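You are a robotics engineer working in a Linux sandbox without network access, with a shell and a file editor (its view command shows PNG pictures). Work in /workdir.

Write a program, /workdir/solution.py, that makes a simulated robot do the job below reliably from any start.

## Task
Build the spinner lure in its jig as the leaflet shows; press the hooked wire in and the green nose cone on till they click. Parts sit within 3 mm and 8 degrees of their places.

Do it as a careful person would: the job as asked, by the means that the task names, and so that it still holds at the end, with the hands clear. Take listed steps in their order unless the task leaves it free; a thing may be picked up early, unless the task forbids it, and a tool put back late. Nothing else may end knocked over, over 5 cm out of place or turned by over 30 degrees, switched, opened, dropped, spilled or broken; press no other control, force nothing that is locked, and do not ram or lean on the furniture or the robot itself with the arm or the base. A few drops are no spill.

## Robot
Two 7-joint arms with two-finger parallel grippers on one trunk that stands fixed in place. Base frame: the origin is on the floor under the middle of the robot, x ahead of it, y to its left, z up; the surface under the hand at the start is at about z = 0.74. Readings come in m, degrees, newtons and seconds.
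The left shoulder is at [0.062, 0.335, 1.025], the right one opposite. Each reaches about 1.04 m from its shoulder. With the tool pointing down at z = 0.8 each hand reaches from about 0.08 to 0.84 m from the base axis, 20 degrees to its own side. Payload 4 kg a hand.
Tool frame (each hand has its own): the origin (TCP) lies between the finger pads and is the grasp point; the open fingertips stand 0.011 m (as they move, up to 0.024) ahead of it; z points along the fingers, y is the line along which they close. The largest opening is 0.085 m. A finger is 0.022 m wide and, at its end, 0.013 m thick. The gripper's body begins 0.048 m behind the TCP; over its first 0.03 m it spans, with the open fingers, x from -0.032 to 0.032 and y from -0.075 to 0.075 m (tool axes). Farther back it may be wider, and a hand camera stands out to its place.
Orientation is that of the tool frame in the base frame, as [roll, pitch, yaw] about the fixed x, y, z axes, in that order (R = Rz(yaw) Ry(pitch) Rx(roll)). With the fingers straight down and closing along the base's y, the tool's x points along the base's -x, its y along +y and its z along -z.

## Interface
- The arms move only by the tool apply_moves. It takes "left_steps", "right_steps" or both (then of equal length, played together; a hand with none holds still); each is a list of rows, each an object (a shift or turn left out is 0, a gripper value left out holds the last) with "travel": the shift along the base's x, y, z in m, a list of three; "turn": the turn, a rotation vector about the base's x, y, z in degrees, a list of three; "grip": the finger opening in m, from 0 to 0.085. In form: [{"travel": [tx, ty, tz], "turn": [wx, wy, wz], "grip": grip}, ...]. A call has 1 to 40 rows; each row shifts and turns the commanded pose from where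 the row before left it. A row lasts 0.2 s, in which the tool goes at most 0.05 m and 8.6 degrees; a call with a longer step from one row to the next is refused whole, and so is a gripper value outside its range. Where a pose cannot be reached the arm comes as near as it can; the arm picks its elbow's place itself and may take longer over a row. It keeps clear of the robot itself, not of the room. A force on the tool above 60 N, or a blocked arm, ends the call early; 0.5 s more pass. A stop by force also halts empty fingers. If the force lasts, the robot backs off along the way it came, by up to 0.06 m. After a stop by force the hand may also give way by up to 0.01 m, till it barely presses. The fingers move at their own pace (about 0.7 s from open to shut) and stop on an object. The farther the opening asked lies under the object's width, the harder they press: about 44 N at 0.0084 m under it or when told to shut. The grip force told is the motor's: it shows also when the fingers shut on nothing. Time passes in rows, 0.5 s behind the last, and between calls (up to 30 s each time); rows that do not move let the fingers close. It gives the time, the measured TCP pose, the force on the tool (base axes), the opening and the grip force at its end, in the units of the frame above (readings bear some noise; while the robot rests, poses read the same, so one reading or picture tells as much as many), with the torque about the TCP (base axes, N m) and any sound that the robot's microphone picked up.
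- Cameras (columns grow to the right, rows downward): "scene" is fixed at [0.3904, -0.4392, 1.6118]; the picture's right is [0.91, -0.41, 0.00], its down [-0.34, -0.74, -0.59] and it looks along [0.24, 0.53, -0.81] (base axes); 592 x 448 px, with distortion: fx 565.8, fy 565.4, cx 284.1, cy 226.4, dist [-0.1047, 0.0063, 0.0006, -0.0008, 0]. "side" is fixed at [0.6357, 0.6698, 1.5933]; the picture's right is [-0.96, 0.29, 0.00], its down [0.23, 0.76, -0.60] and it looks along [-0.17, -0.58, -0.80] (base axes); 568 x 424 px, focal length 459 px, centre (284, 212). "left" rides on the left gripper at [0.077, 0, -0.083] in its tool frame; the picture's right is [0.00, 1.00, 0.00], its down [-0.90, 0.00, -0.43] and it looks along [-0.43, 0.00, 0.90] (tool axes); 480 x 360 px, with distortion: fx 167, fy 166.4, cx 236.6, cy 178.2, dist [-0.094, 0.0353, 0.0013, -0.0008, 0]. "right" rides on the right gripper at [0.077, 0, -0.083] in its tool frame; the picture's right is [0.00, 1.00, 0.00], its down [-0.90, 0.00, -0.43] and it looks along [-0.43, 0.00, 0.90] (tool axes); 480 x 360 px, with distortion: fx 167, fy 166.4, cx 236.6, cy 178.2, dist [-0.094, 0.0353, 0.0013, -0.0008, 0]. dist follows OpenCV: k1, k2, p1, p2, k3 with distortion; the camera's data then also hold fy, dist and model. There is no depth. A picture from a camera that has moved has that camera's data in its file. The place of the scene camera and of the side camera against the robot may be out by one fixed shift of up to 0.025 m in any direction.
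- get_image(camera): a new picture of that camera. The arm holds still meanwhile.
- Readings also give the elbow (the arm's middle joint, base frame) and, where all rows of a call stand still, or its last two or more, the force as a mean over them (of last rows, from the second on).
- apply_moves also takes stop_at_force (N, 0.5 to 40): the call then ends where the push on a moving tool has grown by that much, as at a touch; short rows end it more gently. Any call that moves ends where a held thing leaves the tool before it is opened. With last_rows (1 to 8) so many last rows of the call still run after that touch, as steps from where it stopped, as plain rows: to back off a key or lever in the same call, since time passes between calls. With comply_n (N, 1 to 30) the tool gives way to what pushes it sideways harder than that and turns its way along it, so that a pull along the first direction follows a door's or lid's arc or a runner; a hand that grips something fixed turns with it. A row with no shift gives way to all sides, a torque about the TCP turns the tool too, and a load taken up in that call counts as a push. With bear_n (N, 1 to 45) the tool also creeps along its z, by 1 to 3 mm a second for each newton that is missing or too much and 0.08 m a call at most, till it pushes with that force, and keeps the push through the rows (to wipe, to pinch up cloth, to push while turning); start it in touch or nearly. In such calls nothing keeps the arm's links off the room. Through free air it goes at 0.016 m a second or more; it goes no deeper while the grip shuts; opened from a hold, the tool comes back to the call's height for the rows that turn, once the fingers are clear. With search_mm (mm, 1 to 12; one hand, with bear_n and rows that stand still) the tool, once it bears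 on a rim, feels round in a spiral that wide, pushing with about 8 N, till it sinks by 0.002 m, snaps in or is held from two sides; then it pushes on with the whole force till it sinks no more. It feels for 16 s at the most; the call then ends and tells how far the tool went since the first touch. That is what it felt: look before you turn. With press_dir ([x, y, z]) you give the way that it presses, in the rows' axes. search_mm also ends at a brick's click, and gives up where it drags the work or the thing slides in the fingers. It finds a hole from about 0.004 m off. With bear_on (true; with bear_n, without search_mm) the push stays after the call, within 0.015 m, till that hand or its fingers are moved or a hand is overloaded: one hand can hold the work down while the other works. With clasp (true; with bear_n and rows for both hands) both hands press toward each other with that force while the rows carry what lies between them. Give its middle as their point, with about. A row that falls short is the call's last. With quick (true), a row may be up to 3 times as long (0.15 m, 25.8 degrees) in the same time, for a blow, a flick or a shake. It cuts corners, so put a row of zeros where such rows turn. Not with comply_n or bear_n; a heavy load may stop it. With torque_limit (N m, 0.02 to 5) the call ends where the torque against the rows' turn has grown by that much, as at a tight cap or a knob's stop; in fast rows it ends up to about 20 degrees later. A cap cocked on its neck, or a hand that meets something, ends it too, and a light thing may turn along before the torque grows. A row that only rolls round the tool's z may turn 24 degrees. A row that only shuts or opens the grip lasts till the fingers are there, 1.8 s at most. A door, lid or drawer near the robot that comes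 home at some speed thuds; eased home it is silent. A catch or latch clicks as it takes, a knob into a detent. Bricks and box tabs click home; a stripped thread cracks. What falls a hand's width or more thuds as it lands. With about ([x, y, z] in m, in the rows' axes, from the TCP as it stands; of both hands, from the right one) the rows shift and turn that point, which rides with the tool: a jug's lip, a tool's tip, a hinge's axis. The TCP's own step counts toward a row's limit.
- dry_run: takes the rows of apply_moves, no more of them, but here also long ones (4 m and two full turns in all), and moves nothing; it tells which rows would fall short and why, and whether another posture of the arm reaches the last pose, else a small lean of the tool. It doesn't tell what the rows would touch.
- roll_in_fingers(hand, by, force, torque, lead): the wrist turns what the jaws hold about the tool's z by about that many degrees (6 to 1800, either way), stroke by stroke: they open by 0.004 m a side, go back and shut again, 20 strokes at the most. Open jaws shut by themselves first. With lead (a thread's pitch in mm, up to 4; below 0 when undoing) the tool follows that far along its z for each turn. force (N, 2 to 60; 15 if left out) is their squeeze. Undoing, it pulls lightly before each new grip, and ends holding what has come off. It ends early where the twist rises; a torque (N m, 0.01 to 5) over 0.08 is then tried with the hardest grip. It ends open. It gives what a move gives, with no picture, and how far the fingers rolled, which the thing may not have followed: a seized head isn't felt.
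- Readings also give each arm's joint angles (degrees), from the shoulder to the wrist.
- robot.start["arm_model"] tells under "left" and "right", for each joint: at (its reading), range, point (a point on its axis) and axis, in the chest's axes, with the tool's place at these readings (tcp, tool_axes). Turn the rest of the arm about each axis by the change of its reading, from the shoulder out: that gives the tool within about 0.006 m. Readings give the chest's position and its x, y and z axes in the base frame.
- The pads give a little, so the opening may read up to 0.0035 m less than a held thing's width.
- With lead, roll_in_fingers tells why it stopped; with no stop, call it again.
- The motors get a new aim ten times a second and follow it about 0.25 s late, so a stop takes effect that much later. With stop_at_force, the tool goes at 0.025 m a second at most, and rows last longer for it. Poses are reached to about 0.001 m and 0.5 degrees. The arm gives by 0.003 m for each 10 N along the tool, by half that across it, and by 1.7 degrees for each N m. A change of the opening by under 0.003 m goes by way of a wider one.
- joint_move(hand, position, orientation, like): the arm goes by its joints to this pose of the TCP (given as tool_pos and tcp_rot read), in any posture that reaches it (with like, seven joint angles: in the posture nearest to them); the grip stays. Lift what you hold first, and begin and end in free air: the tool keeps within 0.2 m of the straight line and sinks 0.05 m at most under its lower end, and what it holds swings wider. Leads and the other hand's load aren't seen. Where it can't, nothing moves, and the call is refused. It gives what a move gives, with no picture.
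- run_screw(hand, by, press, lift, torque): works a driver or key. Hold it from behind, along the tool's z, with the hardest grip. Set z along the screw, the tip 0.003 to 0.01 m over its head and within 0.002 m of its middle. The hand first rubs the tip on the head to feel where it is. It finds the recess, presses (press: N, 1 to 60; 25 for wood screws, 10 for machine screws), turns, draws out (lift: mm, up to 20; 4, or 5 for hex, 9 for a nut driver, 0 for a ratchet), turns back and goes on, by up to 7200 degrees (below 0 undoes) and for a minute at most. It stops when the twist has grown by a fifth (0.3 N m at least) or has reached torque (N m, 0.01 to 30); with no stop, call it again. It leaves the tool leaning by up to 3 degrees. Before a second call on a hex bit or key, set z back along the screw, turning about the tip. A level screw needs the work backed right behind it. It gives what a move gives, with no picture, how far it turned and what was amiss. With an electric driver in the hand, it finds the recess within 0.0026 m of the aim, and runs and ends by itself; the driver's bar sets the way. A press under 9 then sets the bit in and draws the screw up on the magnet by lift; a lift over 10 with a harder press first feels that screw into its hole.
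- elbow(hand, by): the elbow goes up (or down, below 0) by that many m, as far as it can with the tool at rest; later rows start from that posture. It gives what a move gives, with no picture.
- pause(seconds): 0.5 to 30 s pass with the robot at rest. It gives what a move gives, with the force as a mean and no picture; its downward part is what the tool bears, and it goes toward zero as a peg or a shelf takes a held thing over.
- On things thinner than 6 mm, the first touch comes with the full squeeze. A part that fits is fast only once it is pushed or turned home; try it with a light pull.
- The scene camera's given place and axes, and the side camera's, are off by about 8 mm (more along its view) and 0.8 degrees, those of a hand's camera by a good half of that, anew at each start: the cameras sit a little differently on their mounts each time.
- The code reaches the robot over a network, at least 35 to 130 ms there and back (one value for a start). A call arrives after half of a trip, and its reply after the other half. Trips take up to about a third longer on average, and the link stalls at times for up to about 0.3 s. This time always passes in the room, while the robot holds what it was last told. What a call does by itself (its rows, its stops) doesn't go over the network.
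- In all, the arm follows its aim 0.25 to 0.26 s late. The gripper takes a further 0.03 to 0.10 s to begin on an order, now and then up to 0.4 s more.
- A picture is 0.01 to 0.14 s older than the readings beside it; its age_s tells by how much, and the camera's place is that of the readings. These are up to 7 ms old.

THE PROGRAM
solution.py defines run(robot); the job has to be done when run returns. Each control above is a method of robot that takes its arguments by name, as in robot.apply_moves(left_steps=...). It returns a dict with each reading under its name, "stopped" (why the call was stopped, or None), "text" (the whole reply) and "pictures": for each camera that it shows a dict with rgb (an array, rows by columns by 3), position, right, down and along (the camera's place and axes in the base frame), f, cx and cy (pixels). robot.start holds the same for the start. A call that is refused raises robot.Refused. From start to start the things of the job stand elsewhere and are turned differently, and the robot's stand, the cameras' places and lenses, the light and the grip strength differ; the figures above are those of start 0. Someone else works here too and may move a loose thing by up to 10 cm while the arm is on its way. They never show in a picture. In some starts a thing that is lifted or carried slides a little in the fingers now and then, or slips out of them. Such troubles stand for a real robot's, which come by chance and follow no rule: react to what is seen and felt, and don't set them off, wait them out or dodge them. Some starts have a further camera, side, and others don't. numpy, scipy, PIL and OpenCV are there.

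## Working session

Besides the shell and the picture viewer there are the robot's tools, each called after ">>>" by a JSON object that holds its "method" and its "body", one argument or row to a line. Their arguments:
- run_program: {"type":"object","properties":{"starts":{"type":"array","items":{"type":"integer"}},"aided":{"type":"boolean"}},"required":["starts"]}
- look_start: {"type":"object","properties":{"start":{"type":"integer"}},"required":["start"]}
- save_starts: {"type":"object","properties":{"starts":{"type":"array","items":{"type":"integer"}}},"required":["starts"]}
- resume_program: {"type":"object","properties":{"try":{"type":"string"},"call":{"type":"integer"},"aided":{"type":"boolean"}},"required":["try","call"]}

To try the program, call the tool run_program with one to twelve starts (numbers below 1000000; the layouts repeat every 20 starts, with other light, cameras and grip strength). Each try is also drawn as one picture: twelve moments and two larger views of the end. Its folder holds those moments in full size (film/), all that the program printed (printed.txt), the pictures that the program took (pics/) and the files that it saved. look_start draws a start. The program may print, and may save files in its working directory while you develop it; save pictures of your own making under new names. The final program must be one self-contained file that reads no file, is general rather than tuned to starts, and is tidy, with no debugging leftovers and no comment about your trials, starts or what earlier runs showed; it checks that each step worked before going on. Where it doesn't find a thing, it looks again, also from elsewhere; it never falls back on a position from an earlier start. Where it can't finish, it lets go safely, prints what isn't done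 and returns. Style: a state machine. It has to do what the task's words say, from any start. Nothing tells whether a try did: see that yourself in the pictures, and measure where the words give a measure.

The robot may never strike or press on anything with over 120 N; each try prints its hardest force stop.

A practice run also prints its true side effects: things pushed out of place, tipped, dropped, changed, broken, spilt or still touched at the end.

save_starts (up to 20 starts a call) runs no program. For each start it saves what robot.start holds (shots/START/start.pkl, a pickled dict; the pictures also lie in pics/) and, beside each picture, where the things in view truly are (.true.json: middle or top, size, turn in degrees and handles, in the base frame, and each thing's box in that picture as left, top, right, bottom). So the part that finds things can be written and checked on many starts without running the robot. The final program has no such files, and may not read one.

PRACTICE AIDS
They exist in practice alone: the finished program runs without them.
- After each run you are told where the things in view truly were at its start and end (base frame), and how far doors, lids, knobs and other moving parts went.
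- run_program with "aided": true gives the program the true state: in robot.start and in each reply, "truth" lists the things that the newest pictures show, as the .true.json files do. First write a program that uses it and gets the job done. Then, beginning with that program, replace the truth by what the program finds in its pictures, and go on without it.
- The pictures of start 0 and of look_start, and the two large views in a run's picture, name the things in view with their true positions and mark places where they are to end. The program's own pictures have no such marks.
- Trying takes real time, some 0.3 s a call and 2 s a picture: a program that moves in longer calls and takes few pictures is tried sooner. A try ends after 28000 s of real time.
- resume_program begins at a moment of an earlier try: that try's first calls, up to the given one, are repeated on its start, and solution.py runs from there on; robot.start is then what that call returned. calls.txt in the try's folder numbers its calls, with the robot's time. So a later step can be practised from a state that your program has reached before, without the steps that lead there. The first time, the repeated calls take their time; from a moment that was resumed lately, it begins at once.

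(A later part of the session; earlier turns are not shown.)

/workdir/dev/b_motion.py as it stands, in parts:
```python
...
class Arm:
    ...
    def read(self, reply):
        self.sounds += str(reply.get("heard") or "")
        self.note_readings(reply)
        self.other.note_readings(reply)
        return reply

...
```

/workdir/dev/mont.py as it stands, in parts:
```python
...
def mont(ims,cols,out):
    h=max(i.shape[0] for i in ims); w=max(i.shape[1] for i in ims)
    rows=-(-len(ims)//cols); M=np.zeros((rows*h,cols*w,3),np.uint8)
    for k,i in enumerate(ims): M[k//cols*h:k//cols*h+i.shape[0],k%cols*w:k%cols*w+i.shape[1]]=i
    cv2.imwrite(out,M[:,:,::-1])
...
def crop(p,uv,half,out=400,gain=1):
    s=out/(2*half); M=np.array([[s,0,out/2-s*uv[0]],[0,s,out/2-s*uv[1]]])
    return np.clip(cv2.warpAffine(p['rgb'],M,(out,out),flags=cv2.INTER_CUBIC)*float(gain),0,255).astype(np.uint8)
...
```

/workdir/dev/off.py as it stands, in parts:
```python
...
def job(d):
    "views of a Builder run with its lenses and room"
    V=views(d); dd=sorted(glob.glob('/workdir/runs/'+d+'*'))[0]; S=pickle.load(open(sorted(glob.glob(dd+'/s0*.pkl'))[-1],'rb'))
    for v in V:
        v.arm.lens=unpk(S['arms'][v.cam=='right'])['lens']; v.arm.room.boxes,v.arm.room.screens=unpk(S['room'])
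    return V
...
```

```bash
cd /workdir/dev; cat xdev.py xjob.py xinj.py odd.sh build.sh sub.py judge.py
```

```text
import pickle, os, time as _time
np.set_printoptions(precision=4, suppress=True, linewidth=200)
class Spy:
    "records calls, pictures and truth"
    def __init__(s, robot, verbose=False):
        s._r = robot; s.start = robot.start; s.Refused = robot.Refused; s.truth = {}; s.n = 0; s.verbose = verbose; s.tag=''
        s._t(robot.start); s.last = robot.start; s.wall={}; s.calls=0
    def _t(s, o):
        for t in o.get('truth', []) or []: s.truth[t['name']] = t
    def __getattr__(s, name):
        f = getattr(s._r, name)
        def g(**k):
            t0=_time.time()
            try: o = f(**k)
            except s.Refused as e: log('    REFUSED',name,k.get('hand'),str(e)[:100]); raise
            s.calls+=1; s._t(o); w=s.wall.setdefault(name,[0,0]); w[0]+=1; w[1]+=_time.time()-t0
            if 'left_tool_pos' in o: s.last = o
            if 'search_mm' in k: s.felt=(o['stopped'] or '')[:110],o.get('heard')
            if name == 'get_image':
                p = dict(o['pictures'][k['camera']]); p['cam'] = k['camera']; p['tag'] = s.tag
                p['read'] = {a: v for a, v in s.last.items() if a not in ('pictures', 'arm_model', 'text', 'truth')}
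                p['truth'] = dict(s.truth)
                pickle.dump(p, open('p%03d.pkl' % s.n, 'wb')); s.n += 1
            return o
        return g
def setup(robot):
    spy = Spy(robot); room = Room(0.74)
    L, R = Arm(spy, 'left', room), Arm(spy, 'right', room); L.other, R.other = R, L
    return spy, room, L, R
def truth_room(spy, room):
    T = spy.truth
    if 'lure leaflet' in T:
        t = T['lure leaflet']; f = level(t['yaw'] + 90); b = np.array([*t['centre'][:2], 0.74]) - f * 0.0965
        Rl = turn(UP, t['yaw'] + 90) @ turn(EY, 28)
        room.put('leaflet', Pose(b + Rl @ [0.1, 0, 0.15], Rl), [0.2, 0.44, 0.32])
    t = T['lure jig']; room.put('jig', Pose(t['centre'], turn(UP, t['yaw'])), t['size'])
    t = T['lure parts board']; b = Pose([*t['centre'][:2], 0.7445], turn(UP, t['yaw'])); room.put('board', b, [.32,.22,.009])
    room.put('holder', b @ Pose([-.105,.055,.02]), [.05,.025,.04])
def eye_pose(target, dist, heading, tilt, off=0):
    R = leaning(heading, tilt)
    d = R @ LENS.R @ np.array([0, -np.sin(np.radians(off)), np.cos(np.radians(off))])
    return Pose(np.array(target) - d * dist - R @ LENS.p, R)
def log(*a):
    with open('log.txt','a') as f: print(*a,file=f)
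def best_view(a,target,dist,headings,tilts,off=5):
    C=[]
    for hd in headings:
        for t in tilts:
            P=eye_pose(target,dist,hd,t,off); q,c=a.posture(P,near=a.q,margin=0.012)
            if q is not None: C.append((c,hd,t,P,q))
    if not C: log('no view',target,headings,tilts); return None
    c,hd,t,P,q=min(C,key=lambda z:z[0]); a.go(P,q); log(a.side,a.robot.tag,hd,t,'%.1f'%c,np.round(q),a.reply['time']); return a.look()
def truth_wire(t):
    s=level(t['yaw']); d=level(t['yaw']-90)*np.sin(np.radians(t['tilt']))+UP*np.cos(np.radians(t['tilt']))
    R=frame(d,s); return Pose(np.array(t['centre'])-R@[.011,0,.027],R)
def wire_error(W,t):
    return '%s dir %.1f tilt %.1f roll %.0f'%(np.round((W.out([.011,0,.027])-t['centre'])*1000,1),(heading_of(W.x)-t['yaw']+180)%360-180,angle(W.z,UP)-t['tilt'],np.degrees(np.arcsin(W.x[2])))
def truth_board(T):
    t=T['lure parts board']; return Pose([*t['centre'][:2],.749],turn(UP,t['yaw']+90))
NAMES=['lure skirt','brass lure body','red bead','lure propeller','yellow bead','nose cone']
def truth_balls(T,skip=()):
    B=[]
    for n in NAMES:
        if n in skip or n not in T: continue
        t=T[n]; c=np.array(t['centre'])
        if 'prop' in n: B+=[[*(c+level(t['yaw'])*u),.0075] for u in (-.021,-.01,0,.01,.021)]
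        else: B+=[[*(c+UP*u),t['size'][0]/2] for u in np.array([-1,1])*max(0,t['size'][2]-t['size'][0])/2]
    return np.array(B)
def state(a,what):
    r=a.reply; log('%-14s t %.1f'%(what,r['time']),a.side[0],'p',np.round(a.pose.p*1000,1),'aim-p',np.round((a.aim.p-a.pose.p)*1000,1),'F',a.force,'T',r[a.side+'_wrist_torque'],'gap %.1f'%(a.gap*1000),r[a.side+'_grasp_force'],r['stopped'] or '',{k:v for k,v in r.items() if not k.startswith(('left','right','chest')) and k not in('text','time','stopped','truth','pictures')} or '')
def prelude(robot):
    spy, room, L, R = setup(robot)
    spy.tag='start'; VL,VR=[L.look()],[R.look()]
    truth_room(spy, room); room.put('parts',Pose([.5,.1,.74]),[.7,.8,.07])
    B = np.array(spy.truth['lure parts board']['centre']); B[2]=0.745
    spy.tag='rcal'
    if L.pose.p[1]<B[1]+0.2: L.go(Pose([0.38,B[1]+0.25,1.08],L.pose.R))
    VR+=[best_view(R,B+[0,-.13,0],.24,[150,120],[15,5],10),best_view(R,B+[0,-.10,0],.22,[90,75],[50,45],10),best_view(R,B+[0,-.15,0],.22,[30,45,60],[25,15],10)]
    R.go(Pose([0.36,B[1]-0.62,0.98],leaning(70,20)))
    truth_room(spy, room)
    spy.tag='survey'
    for dy in (0.13,0.0,-0.15): VL.append(best_view(L,B+[0,dy,0],.26,[-90,-80,-100],[25,20],18))
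    VL+=[best_view(L,B+[0,-.08,0],.26,[-20,-30],[45,35,25,15],10),best_view(L,B+[0,.08,0],.24,[30,10,-10],[10,0,20],15)]
    VL,VR=[v for v in VL if v],[v for v in VR if v]
    calibrate(R,VR,truth_board(spy.truth)); top,_=calibrate(L,VL,truth_board(spy.truth))
    return spy,room,L,R,VL,Ground(top,.74)
def resumed(robot,run):
    s=pickle.load(open('/workdir/runs/007_start22/start.pkl','rb')) if not os.path.exists('/workdir/runs/%s/start.pkl'%run) else pickle.load(open('/workdir/runs/%s/start.pkl'%run,'rb'))
    log([k for k in robot.start])
    r=robot.pause(seconds=.5); st=dict(s); st.update(r); st['truth']=s['truth']+list(r.get('truth') or []); robot.start=st
    spy,room,L,R=setup(robot); C=pickle.load(open('/workdir/runs/%s/lens.pkl'%run,'rb')); pickle.dump(C,open('lens.pkl','wb'))
    L.lens,R.lens=Pose(*C['left']),Pose(*C['right']); L.look(); R.look()
    truth_room(spy, room); room.put('parts',Pose([.5,.1,.74]),[.7,.8,.07])
    return spy,room,L,R
BYNAME=dict(zip(NAMES,PARTS))
def truth_part(T,n):
    t=T[n]; c=np.array(t['centre'])
    if n=='nose cone' and t['tilt']<10: c=c-.003*UP
    return c
def part_error(P,T,n):
    return '%s tilt %.0f/%d'%(np.round((P.p-truth_part(T,n))*1000,1),angle(P.z,UP),T[n]['tilt'])
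def truth_jig(T):
    t=T['lure jig']; return Pose([*t['centre'][:2],.792],turn(UP,t['yaw']+90))
def truth_leaflet(T):
    t=T['lure leaflet']; return Pose(np.array([*t['centre'][:2],.74])-level(t['yaw']+90)*.0965,turn(UP,t['yaw']+90))
def flat_error(P,Q):
    return 'None' if P is None else '%s %.1f'%(np.round(Q.into(P.p)*1000,1),(heading_of(P.x)-heading_of(Q.x)+90)%180-90)
def leaflet_box(room,name,P):
    room.put(name,P@Pose(LEAFLET_LEAN@(LEAFLET_SIZE*[.5,0,.5]),LEAFLET_LEAN),LEAFLET_SIZE+.012); room.screens[name]=room.boxes[name]
def prop_error(P,T):
    t=T['lure propeller']; return '%s yaw %.0f tilt %.0f/%d'%(np.round((P.p-t['centre'])*1000,1),(heading_of(P.x)-t['yaw']+90)%180-90,angle(P.z,UP),t['tilt'])
TRUTHNAME={WIRE:'hooked wire',**dict(zip(PARTS,NAMES))}
THINGS=[WIRE,*PARTS]
def terr(spy,thing,P):
    T=spy.truth; n=TRUTHNAME[thing]
    if P is None: return 'None'
    if n not in T: return str(np.round(P.p*1000))+' tilt %.0f'%angle(P.z,UP)
    if thing is WIRE: return wire_error(P,T[n])
    if n=='lure propeller': return prop_error(P,T)
    e=part_error(P,T,n)
    if n=='nose cone': e+=' yaw %.0f'%((heading_of(P.x)-T[n]['yaw']+90)%180-90)
    return e
def pk(o):
    if isinstance(o,Pose): return ('Pose',o.p,o.R)
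    if any(o is t for t in THINGS): return ('Thing',[o is t for t in THINGS].index(True))
    if isinstance(o,dict): return ('dict',[(pk(k),pk(v)) for k,v in o.items()])
    if isinstance(o,(list,tuple)): return ('list',[pk(v) for v in o])
    if isinstance(o,set): return ('set',[pk(v) for v in o])
    if isinstance(o,Ground): return ('Ground',{k:v for k,v in o.__dict__.items() if k not in('jig','board')})
    return ('raw',o)
def unpk(o):
    k=o[0]
    if k=='Pose': return Pose(o[1],o[2])
    if k=='Thing': return THINGS[o[1]]
    if k=='dict': return {unpk(a):unpk(b) for a,b in o[1]}
    if k=='list': return [unpk(v) for v in o[1]]
    if k=='set': return {unpk(v) for v in o[1]}
    if k=='Ground': g=Ground.__new__(Ground); g.__dict__.update(o[1]); return g
    return o[1]
SKIP=('find_workplace','room','arms','left','right','views')
def snapshot(b,name,spy):
    S={'state':name,'b':pk({k:v for k,v in b.__dict__.items() if k not in SKIP}),'room':pk([b.room.boxes,b.room.screens]),
       'arms':[pk({k:getattr(a,k) for k in('thing','held','width','lens','aim','dropped','sounds')}) for a in b.arms],'truth':spy.truth,
       'read':{a:v for a,v in spy.last.items() if a not in('pictures','arm_model','text','truth')},'n':spy.n}
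    pickle.dump(S,open('s%04d.pkl'%spy.calls,'wb'))
STATES=['find_workplace','calibrate_hands','locate','search','pick','set_aside','hand_over','insert','thread','slide_down','press_cone','tamp','check_wire','straighten','check','next_thing','recover','give_up','finish','check_blades']
def instrument(spy):
    T=spy.truth
    def wrap(cls,name,after=None,before=None):
        if not hasattr(cls,name): return
        f=getattr(cls,name)
        def g(self,*a,**k):
            if before: before(self,*a,**k)
            r=f(self,*a,**k)
            if after: after(self,r,*a,**k)
            return r
        g.__name__=name; setattr(cls,name,g)
    def wrapstate(name):
        if not hasattr(Builder,name): return
        f=getattr(Builder,name)
        def g(self):
            spy.tag=name+':'+(self.thing.name if self.todo else ''); snapshot(self,name,spy)
            log('%s c%d p%d t%.0f cpu%.0f'%(spy.tag,spy.calls,spy.n,spy.last['time'],_time.process_time()))
            try: return f(self)
            except Trouble as e: log('  !!',e); raise
            except Exception:
                import traceback; log('  !! Error',traceback.format_exc()); raise
        g.__name__=name; setattr(Builder,name,g)
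    for s in STATES: wrapstate(s)
    def fw(b,r):
        if 'lure jig' in T: log('  board',flat_error(b.board,truth_board(T)),'jig',flat_error(b.jig,truth_jig(T)),'leaflets',[np.round(p.p,2) for p,_ in b.room.screens.values()])
    wrap(Builder,'find_workplace',fw)
    def ch(b,r):
        if 'lure jig' in T: log('  board',flat_error(b.board,truth_board(T)),'holder',np.round(truth_board(T).into(b.room.boxes['holder'][0].p),3),[len(v) for v in b.views.values()])
    wrap(Builder,'calibrate_hands',ch)
    wrap(Builder,'note_places',lambda b,r,views,things:log('  places(%d)'%len(views),' | '.join(t.name[:4]+' '+terr(spy,t,b.places.get(t)) for t in things)))
    wrap(Builder,'locate',lambda b,r:log('  at',terr(spy,b.thing,b.places.get(b.thing)),r.__name__))
    def tk(b,a,g):
        P=b.places[b.thing]; log('  grasp',a.side[0],'cost %.1f open %.0f/%.0f head %.0f tilt %.0f'%(g.cost,g.opening*1000,g.width*1000,heading_of(g.pose.x),angle(g.pose.z,-UP)),np.round(g.pose.into(P.p)*1000,1))
    wrap(Builder,'take',None,tk)
    wrap(Builder,'refit_load',lambda b,r,arm,views:log('  load(%d)'%len(views),terr(spy,arm.thing,r),'moved',np.round((arm.held.p-spy.held.p)*1000,1),np.round(turn_between(spy.held.R,arm.held.R)),'gap %.1f'%(arm.gap*1000)),lambda b,arm,views:setattr(spy,'held',arm.held))
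    wrap(Builder,'refit_jig',lambda b,r,views:'lure jig' in T and log('  jig(%d)'%len(views),flat_error(b.jig,truth_jig(T))))
    wrap(Builder,'refit_wire',lambda b,r,views,bare:log('  shaft',len(views),terr(spy,WIRE,b.wire)))
    def ln(a,r,pose,step=.03,**k):
        if r or spy.last.get('heard'): log('   ',a.side[0],'stop' if r else '',spy.last.get('heard') or '','short %.1f'%(1000*norm(pose.p-a.pose.p)),'F',a.force,'load',None if a.thing is None else np.round(a.load.p*1000,1),(spy.last['stopped'] or '')[8:90] if 'force on the tool changed' not in (spy.last['stopped'] or '') else '')
    wrap(Arm,'line',ln)
    wrap(Arm,'look_at',lambda a,r,*x,**k:r or log('    no view',a.side,np.round(np.atleast_2d(x[0])[0],3),np.round(list(x[2])[:3])))
    wrap(Arm,'feel_down',lambda a,r:log('    felt',np.round(a.load.p*1000,1),a.force,a.robot.felt))
    wrap(Builder,'lay_down',lambda b,r,arm:log('  laid',terr(spy,spy.laid,b.places[spy.laid]),'lean %.0f'%angle(b.places[spy.laid].z,UP)),lambda b,arm:setattr(spy,'laid',arm.thing))
    wrap(Arm,'grip',lambda a,r,o:o==0 and log('  gap %.1f'%(a.gap*1000),a.force))
    for c in (Wire,Part,Propeller): wrap(c,'fit_held',lambda t,r,*x:r is None and log('    unseen',t.name))
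    wrap(Builder,'press',lambda b,r,arm,most:log('  pressed',r,np.round(arm.load.p*1000,1),spy.last[arm.side+'_grasp_force']))
    wrap(Builder,'seated',lambda b,r,part,views:log('  seated',terr(spy,part,r),r and part.keyed and 'skew %.1f true %s'%(b.skew(r),T.get(TRUTHNAME[part],{}).get('yaw')),r and np.round((b.wire@seat_of(part)).into(r.p)*1000,1)))
    wrap(Builder,'skew',lambda b,r,P:spy.tag.startswith('press_cone') and log('  skew %.1f true'%r,T.get('nose cone',{}).get('yaw'),T.get('lure jig',{}).get('yaw')))
    def nt(b):
        n=TRUTHNAME[b.thing]
        if n in T: log('  TRUE',T[n]['centre'],T[n]['yaw'],T[n]['tilt'],'jig',T['lure jig']['centre'][:2],T['lure jig']['yaw'])
    wrap(Builder,'next_thing',None,nt)
    if INJECT: INJECT(spy,wrap)
INJECT=None
RESUME=None
def run(robot):
    import traceback
    if RESUME:
        d='/workdir/runs/%s/'%RESUME[0]; S=pickle.load(open(d+'s%04d.pkl'%RESUME[1],'rb')); s=pickle.load(open(d+'start.pkl','rb'))
        r=robot.pause(seconds=.5); st=dict(s); st.update(r); st['truth']=list(S['truth'].values()); robot.start=st
    pickle.dump({k:v for k,v in robot.start.items() if k!='truth'},open('start.pkl','wb'))
    spy=Spy(robot); instrument(spy); b=Builder(spy)
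    if RESUME:
        spy.calls=RESUME[1]+1; b.__dict__.update(unpk(S['b'])); b.room.boxes,b.room.screens=unpk(S['room'])
        for a,A in zip(b.arms,S['arms']):
            a.__dict__.update(unpk(A)); g=a.gap; a.gap=WIDEST; a.open_view=View(s['pictures'][a.side],a); a.gap=g
        if b.ground: b.ground.board,b.ground.jig,b.ground.doubts=b.board,b.jig,b.doubts
        b.find_workplace=getattr(b,RESUME[2] if len(RESUME)>2 else S['state'])
    try: b.run()
    except Exception: log(traceback.format_exc()); raise
    log('END t%.0f calls %d pics %d'%(spy.last['time'],spy.calls,spy.n),{k:(v[0],round(v[1])) for k,v in spy.wall.items()})
def INJECT(spy,wrap):
    n=int(os.getcwd().split('start')[-1]) if 'start' in os.getcwd() else 0; done=[]
    def drop(b):
        if not done: done.append(1); log('  INJECT',n%3); b.right.grip(0.014); b.right.grip(0)
    if n%3==0: wrap(Builder,'watch_slot',None,lambda b,w:drop(b))
    if n%3==1: wrap(Builder,'insert',None,lambda b:drop(b))
    if n%3==2:
        f=Arm.shift
        def g(a,by,step=.03,**k):
            if k.get('stop_at_force')==4 and a.side=='right' and not done: done.append(1); log('  INJECT 2'); a.grip(.014); a.grip(0)
            return f(a,by,step,**k)
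        Arm.shift=g
    fw=fit_wire
    def fw2(*a,**k):
        r=fw(*a,**k)
        if spy.tag.startswith('check_wire'): log('  standing score %.2f'%r[1],terr(spy,WIRE,r[0]))
        return r
    globals()['fit_wire']=fw2
    nt=Builder.next_thing
    def stop(b): nt(b); return None
    Builder.next_thing=stop
# prints the unusual lines of logs
for d in "$@"; do echo "== $d"; awk '/^[a-z]/{st=$0; shown=0; if($0~/^(search|set_aside|straighten|tamp|give_up|END|Trace)/){print; shown=1}; next} /!!| stop |no view|unseen|REFUSED|None$|Error/{if(!shown){print st; shown=1}; print}' $d/log.txt | sed 's/ cpu[0-9]*//; s/{.*//' | cut -c1-${W:-130}; done
cd /workdir/dev; cat [a-w]_*.py "$@" > ../solution.py; python3 -m py_compile ../solution.py
def sub(f,a,b,all=False):
    s=open(f).read(); assert s.count(a)==1 or (all and s.count(a)),(f,a,s.count(a)); open(f,'w').write(s.replace(a,b))
def between(f,a,b,new):
    s=open(f).read(); i=s.index(a); j=s.index(b,i+1) if b else len(s); open(f,'w').write(s[:i]+new+s[j:])
import sys,glob,pickle,os,numpy as np
for d in sorted(glob.glob('/workdir/runs/%s_start*'%sys.argv[1]),key=lambda d:int(d.split('start')[-1])):
    L=open(d+'/log.txt').read().split('\n'); T=[l for l in L if l.startswith('  TRUE')]
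    print(os.path.basename(d),len(T),[l for l in L if l.startswith('END')][-1:][0][:24] if any(l.startswith('END') for l in L) else 'no END',sum('!!' in l for l in L))
```

```bash
cd /workdir/runs; grep -n "nose cone" 032_start117/log.txt | head -3; awk '/locate:nose cone/{f=1} f' 032_start117/log.txt | cut -c1-200 | head -70; sed -n 345,365p ../dev/m_job.py; cat ../dev/off.py
```

```text
99:locate:nose cone c332 p63 t570 cpu74
101:pick:nose cone c339 p65 t580 cpu78
104:thread:nose cone c348 p66 t595 cpu79
locate:nose cone c332 p63 t570 cpu74
  at [-0.3 -0.5 -0.5] tilt 0/0 yaw 1 pick
pick:nose cone c339 p65 t580 cpu78
  grasp l cost 0.1 open 31/15 head -118 tilt 38 [-5.3 -0.  17.3]
  gap 14.8 [ 0.2 -0.1  1. ]
thread:nose cone c348 p66 t595 cpu79
  !! the left arm was stopped: stopped (left hand): the held thing left the tool; the commanded pose is now the measured one
recover:nose cone c349 p66 t597 cpu79
locate:nose cone c351 p66 t604 cpu79
  at [-40.3 -92.8  60.2] tilt 1/90 yaw 78 search
search:nose cone c356 p68 t616 cpu83
  places(3) nose [-0.4 -2.1  0.8] tilt 103/90 yaw -7
locate:nose cone c363 p71 t629 cpu84
  at [-0.6 -1.8  0.1] tilt 77/90 yaw 3 pick
pick:nose cone c374 p74 t646 cpu87
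  grasp l cost 4.6 open 31/15 head 98 tilt 20 [-5.2  0.  19.3]
  gap 14.7 [-0.8  0.3 -0.3]
thread:nose cone c385 p75 t668 cpu89
    REFUSED joint_move left it found no way there; nothing moved
    no view right [ 0.51  -0.301  0.931] [227. 215. 239.]
    no view right [ 0.51  -0.301  0.931] [151. 163. 175.]
  shaft 1 [0. 1. 0.] dir 0.2 tilt 0.0 roll -0
  load(1) [-1.2  0.7 -1.6] tilt 0/13 yaw 75 moved [ 0.2 -0.6 -0.2] [ 64.  -0. -34.] gap 14.7
    felt [ 511.6 -301.9  934.3] [0.3 0.8 2.4] ('', None)
press_cone:nose cone c397 p76 t709 cpu97
  skew 16.6 true -165.0 -90.0
  skew 16.6 true -165.0 -90.0
  pressed False [ 511.5 -302.3  932.1] 25.6
check:nose cone c418 p77 t727 cpu97
  seated [ 0.2 -0.6 -1.5] tilt 0/5 yaw -88 skew 0.0 true 178.0 [ 1.7  1.2 -0. ]
tamp:nose cone c420 p79 t727 cpu97
  gap 0.0 [ 0.  -0.4 -0.6]
  !! the left arm does not reach [ 0.51  -0.301  1.011]
recover:nose cone c421 p79 t728 cpu97
check:nose cone c424 p79 t737 cpu97
    unseen nose cone
  seated None None None
  shaft 3 [ 0.1 -0.3  0. ] dir 0.3 tilt 0.0 roll -0
  seated [-0.2  1.3 -1. ] tilt 0/5 yaw -88 skew 0.0 true 178.0 [-0.6 -0.2  0.5]
tamp:nose cone c432 p84 t747 cpu98
  gap 0.0 [-0.2 -0.2  1.1]
  !! the left arm does not reach [ 0.511 -0.301  1.011]
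recover:nose cone c433 p84 t749 cpu98
check:nose cone c435 p84 t754 cpu99
    unseen nose cone
  seated None None None
  shaft 3 [ 0.1 -0.6  0.1] dir 0.2 tilt 0.0 roll -0
  seated [-0.1  1.1 -1. ] tilt 0/5 yaw -88 skew 0.0 true 178.0 [-0.7 -0.2  0.4]
tamp:nose cone c443 p89 t765 cpu100
  gap 0.0 [ 0.1 -0.2  0.2]
  !! the left arm does not reach [ 0.511 -0.302  1.011]
recover:nose cone c444 p89 t766 cpu100
check:nose cone c446 p89 t772 cpu100
    unseen nose cone
  seated None None None
  shaft 3 [ 0.3 -0.5  0.1] dir 0.2 tilt 0.0 roll 0
  seated [-0.1  1.  -0.9] tilt 0/5 yaw -88 skew 0.0 true 178.0 [-0.5 -0.3  0.6]
tamp:nose cone c454 p94 t782 cpu101
  gap 0.0 [ 0.4  0.3 -0.1]
  !! the left arm does not reach [ 0.511 -0.301  1.011]
recover:nose cone c455 p94 t783 cpu101
check:nose cone c457 p94 t789 cpu101
    unseen nose cone
  seated None None None
  shaft 3 [-0.2 -0.6  0.1] dir 0.3 tilt 0.0 roll 0
  seated [-0.4  1.1 -1. ] tilt 0/5 yaw -88 skew 0.0 true 178.0 [-0.7 -0.1  0.4]
tamp:nose cone c465 p99 t799 cpu103
  gap 0.0 [ 0.2  0.2 -0.6]
  !! the left arm does not reach [ 0.511 -0.302  1.011]
recover:nose cone c466 p99 t801 cpu103
        self.left.rise()
        self.park(self.right)
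        return self.locate if self.todo else self.finish

    # -- states that recover and end

    def recover(self):
        """Lay down what the hands hold, and take up the job again."""
        right = self.right
        if right.thing is WIRE and not right.has_hold() and norm((right.load.p - self.jig.p)[:2]) < 0.025:
            self.note_wire(self.jig @ WIRE_IN_JIG)
        self.free_hands()
        if self.ground is None:
            return self.find_workplace
        for arm in self.arms:
            self.park(arm)
        if not self.todo:
            return self.finish
        if self.thing is WIRE and self.wire:
            return self.check_wire
        return self.check if self.near_wire(0.03) else self.locate
import pickle,glob,os,sys,time; sys.path.insert(0,"/workdir/dev")
from mont import mont
import mont as M
for f in sorted(glob.glob('/workdir/dev/[a-w]_*.py'))+['/workdir/dev/xdev.py']: exec(compile(open(f).read(),f,'exec'))
class FakeArm:
    def __init__(s,side): s.side=side; s.lens=LENS; s.other=s; s.oth=None; s.room=Room(.74)
    def shape(s): return s.oth
def read_pose(r,o): return Pose(r[o+'_tool_pos'],Rotation.from_euler('xyz',r[o+'_tcp_rot'],degrees=True).as_matrix())
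def views(d,idx=None,arms=None):
    d=sorted(glob.glob('/workdir/runs/'+d+'*'))[0]
    arms=arms or {s:FakeArm(s) for s in ('left','right')}; out=[]
    fs=sorted(glob.glob(d+'/p[0-9]*.pkl'))
    for i,f in enumerate(fs):
        if idx is not None and i not in idx: continue
        p=pickle.load(open(f,'rb')); a=arms.get(p['cam'])
        if a is not None:
            r=p['read']; a.pose=Pose(r[a.side+'_tool_pos'],Rotation.from_euler('xyz',r[a.side+'_tcp_rot'],degrees=True).as_matrix()); a.gap=r[a.side+'_finger_gap']
            o='left' if a.side=='right' else 'right'; hb=hand_balls(r[o+'_finger_gap']); mi,ha=finger_boxes(r[o+'_finger_gap']); a.oth=(balls_at(read_pose(r,o),hb[4:]),[(read_pose(r,o)@Pose(m),ha+.0012) for m in mi])
        v=View(p,a); v.tag=p['tag']; v.truth=p['truth']; v.cam=p['cam']; v.read=p['read']; v.i=i; v.age=p.get('age_s'); out.append(v)
    return out
def crop(v,P,half,out=300,gain=None,pts=(),img=None):
    "half in metres round P"
    uv=v.project(np.array(P,float)); hp=half*v.focal[0]/max(v.camera.into(np.array(P,float))[2],0.02)
    s=out/(2*hp); A=np.array([[s,0,out/2-s*uv[0]],[0,s,out/2-s*uv[1]]])
    im=cv2.warpAffine(v.rgb if img is None else img,A,(out,out),flags=cv2.INTER_CUBIC)
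    if gain is None: gain=150/max(np.percentile(v.rgb.max(-1),70),30)
    im=np.ascontiguousarray(np.clip(im*gain,0,255).astype(np.uint8))
    if im.ndim==2: im=np.dstack([im]*3).copy()
    for k,Q in enumerate(pts):
        Q=np.atleast_2d(Q); q=v.project(Q) if Q.shape[1]==3 else Q
        for a in q*s+A[:,2]:
            if np.all(np.abs(a)<1e4): cv2.circle(im,(int(a[0]*16),int(a[1]*16)),12,[(255,0,255),(0,255,255),(0,255,0),(255,255,0)][k%4],-1,cv2.LINE_AA,4)
    return im
def data(d):
    "views of a run, with lenses calibrated on the board (cached)"
    V=views(d); p=sorted(glob.glob('/workdir/runs/'+d+'*'))[0]+'/lens.pkl'
    if os.path.exists(p): C=pickle.load(open(p,'rb'))
    else:
        C={}; t=V[-1].truth['lure parts board']
        for s in ('left','right'):
            W=[v for v in V if v.cam==s and v.tag in('start','rcal','survey')]
            top,mad=calibrate(W[0].arm,W,Pose([*t['centre'][:2],.749],turn(UP,t['yaw']+90)))
            C[s]=(W[0].arm.lens.p,W[0].arm.lens.R); print(d,s,'mad %.3f'%mad)
        pickle.dump(C,open(p,'wb'))
    for v in V:
        if v.arm:
            v.arm.lens=Pose(*C[v.cam])
            if 'lure leaflet' in V[-1].truth and not v.arm.room.screens: leaflet_box(v.arm.room,'leaflet',truth_leaflet(V[-1].truth))
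    return V
RUNS=[os.path.basename(d) for d in sorted(glob.glob('/workdir/runs/007*'))]
import json
def shot(n):
    s=pickle.load(open('/workdir/shots/%d/start.pkl'%n,'rb')); T={}
    for f in glob.glob('/workdir/shots/%d/pics/*.true.json'%n):
        for t in json.load(open(f))['things']: T[t['name']]=t
    class Rb: start=s
    room=Room(.74); L,R=Arm(Rb,'left',room),Arm(Rb,'right',room); L.other,R.other=R,L
    L.view,R.view=View(s['pictures']['left'],L),View(s['pictures']['right'],R)
    return s,T,room,L,R
exec(open('/workdir/dev/xjob.py').read())
def job(d):
    "views of a Builder run with its lenses and room"
    V=views(d); dd=sorted(glob.glob('/workdir/runs/'+d+'*'))[0]; S=pickle.load(open(sorted(glob.glob(dd+'/s0*.pkl'))[-1],'rb'))
    for v in V:
        v.arm.lens=unpk(S['arms'][v.cam=='right'])['lens']; v.arm.room.boxes,v.arm.room.screens=unpk(S['room'])
    return V
def snap(d,c): return pickle.load(open(sorted(glob.glob('/workdir/runs/'+d+'*'))[0]+'/s%04d.pkl'%c,'rb'))
class FakeRobot:
    class Refused(Exception): pass
    def __init__(s,start): s.start=start; s.r=dict(start); s.r['stopped']=None; s.moves=[]
    def joint_move(s,hand,position,like,orientation):
        print('   jm',hand,np.round(position,3),np.round(like)); s.r=dict(s.r); s.r[hand+'_tool_pos']=position; s.r[hand+'_tcp_rot']=orientation; s.r[hand+'_joint angles']=like; return s.r
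    def apply_moves(s,**k): print('   rows',k); return s.r
    def get_image(s,camera): return s.start
def builder(d,c,read=None):
    "a Builder at snapshot c of a run, with the arms at the readings given"
    dd=sorted(glob.glob('/workdir/runs/'+d+'*'))[0]; s=pickle.load(open(dd+'/start.pkl','rb')); S=snap(d,c)
    if read is None and 'read' in S: read=S['read']
    b=Builder(FakeRobot({**s,**(read or {})})); b.__dict__.update(unpk(S['b'])); b.room.boxes,b.room.screens=unpk(S['room'])
    if b.ground: b.ground.board,b.ground.jig,b.ground.doubts=b.board,b.jig,b.doubts
    for a,A in zip(b.arms,S['arms']):
        a.__dict__.update(unpk(A)); g=a.gap; a.gap=WIDEST; a.open_view=View(s['pictures'][a.side],a); a.gap=g
    return b,S['truth']
```

```bash
cd /workdir; ls runs | tail -15; df -h /workdir | tail -1
```

```text
031_start111
031_start112
031_start115
031_start118
031_start121
032_start107
032_start114
032_start116
032_start117
032_start119
032_start120
032_start122
032_start123
032_start124
032_start97
/dev/vda        252G  6.3G   75G   8% /
```

```bash
cd /workdir/dev; cat mont.py; cat > /tmp/a.py <<'E'
exec(open('/workdir/dev/off.py').read())
V=job('032_start117')
ims=[]
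for i in (71,72,73,74,75,76,77,78):
    v=V[i]; t=v.truth['nose cone']; print(i,v.cam,v.tag,t['centre'],t['yaw'],t['tilt'])
    ims.append(crop(v,t['centre'],0.025,300))
mont(ims,'/tmp/m.png',4) if False else None
from PIL import Image
Image.fromarray(np.vstack([np.hstack(ims[:4]),np.hstack(ims[4:])])).save('/tmp/m.png')
E
python3 /tmp/a.py
```

```text
import sys,pickle,cv2,numpy as np
def mont(ims,cols,out):
    h=max(i.shape[0] for i in ims); w=max(i.shape[1] for i in ims)
    rows=-(-len(ims)//cols); M=np.zeros((rows*h,cols*w,3),np.uint8)
    for k,i in enumerate(ims): M[k//cols*h:k//cols*h+i.shape[0],k%cols*w:k%cols*w+i.shape[1]]=i
    cv2.imwrite(out,M[:,:,::-1])
def project(p,P):
    P=np.atleast_2d(P)-p['position']; z=P@p['along']; x=P@p['right']/z; y=P@p['down']/z
    k1,k2,p1,p2,k3=p.get('dist',np.zeros(5)); r=x*x+y*y; g=1+r*(k1+r*(k2+r*k3))
    return np.stack([p['f']*(x*g+2*p1*x*y+p2*(r+2*x*x))+p['cx'],p.get('fy',p['f'])*(y*g+p1*(r+2*y*y)+2*p2*x*y)+p['cy']],-1)
def crop(p,uv,half,out=400,gain=1):
    s=out/(2*half); M=np.array([[s,0,out/2-s*uv[0]],[0,s,out/2-s*uv[1]]])
    return np.clip(cv2.warpAffine(p['rgb'],M,(out,out),flags=cv2.INTER_CUBIC)*float(gain),0,255).astype(np.uint8)
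def load(d,i): return pickle.load(open(f'{d}/p{i:03d}.pkl','rb'))
71 left locate:nose cone [0.662, 0.038, 0.757] -1.0 90
72 left locate:nose cone [0.662, 0.038, 0.757] -1.0 90
73 left locate:nose cone [0.662, 0.038, 0.757] -1.0 90
74 left pick:nose cone [0.662, 0.038, 0.757] -1.0 90
75 left thread:nose cone [0.51, -0.302, 0.958] -93.0 13
76 left press_cone:nose cone [0.511, -0.303, 0.936] -165.0 10
77 right check:nose cone [0.511, -0.302, 0.935] 178.0 5
78 left check:nose cone [0.511, -0.302, 0.935] 178.0 5
```

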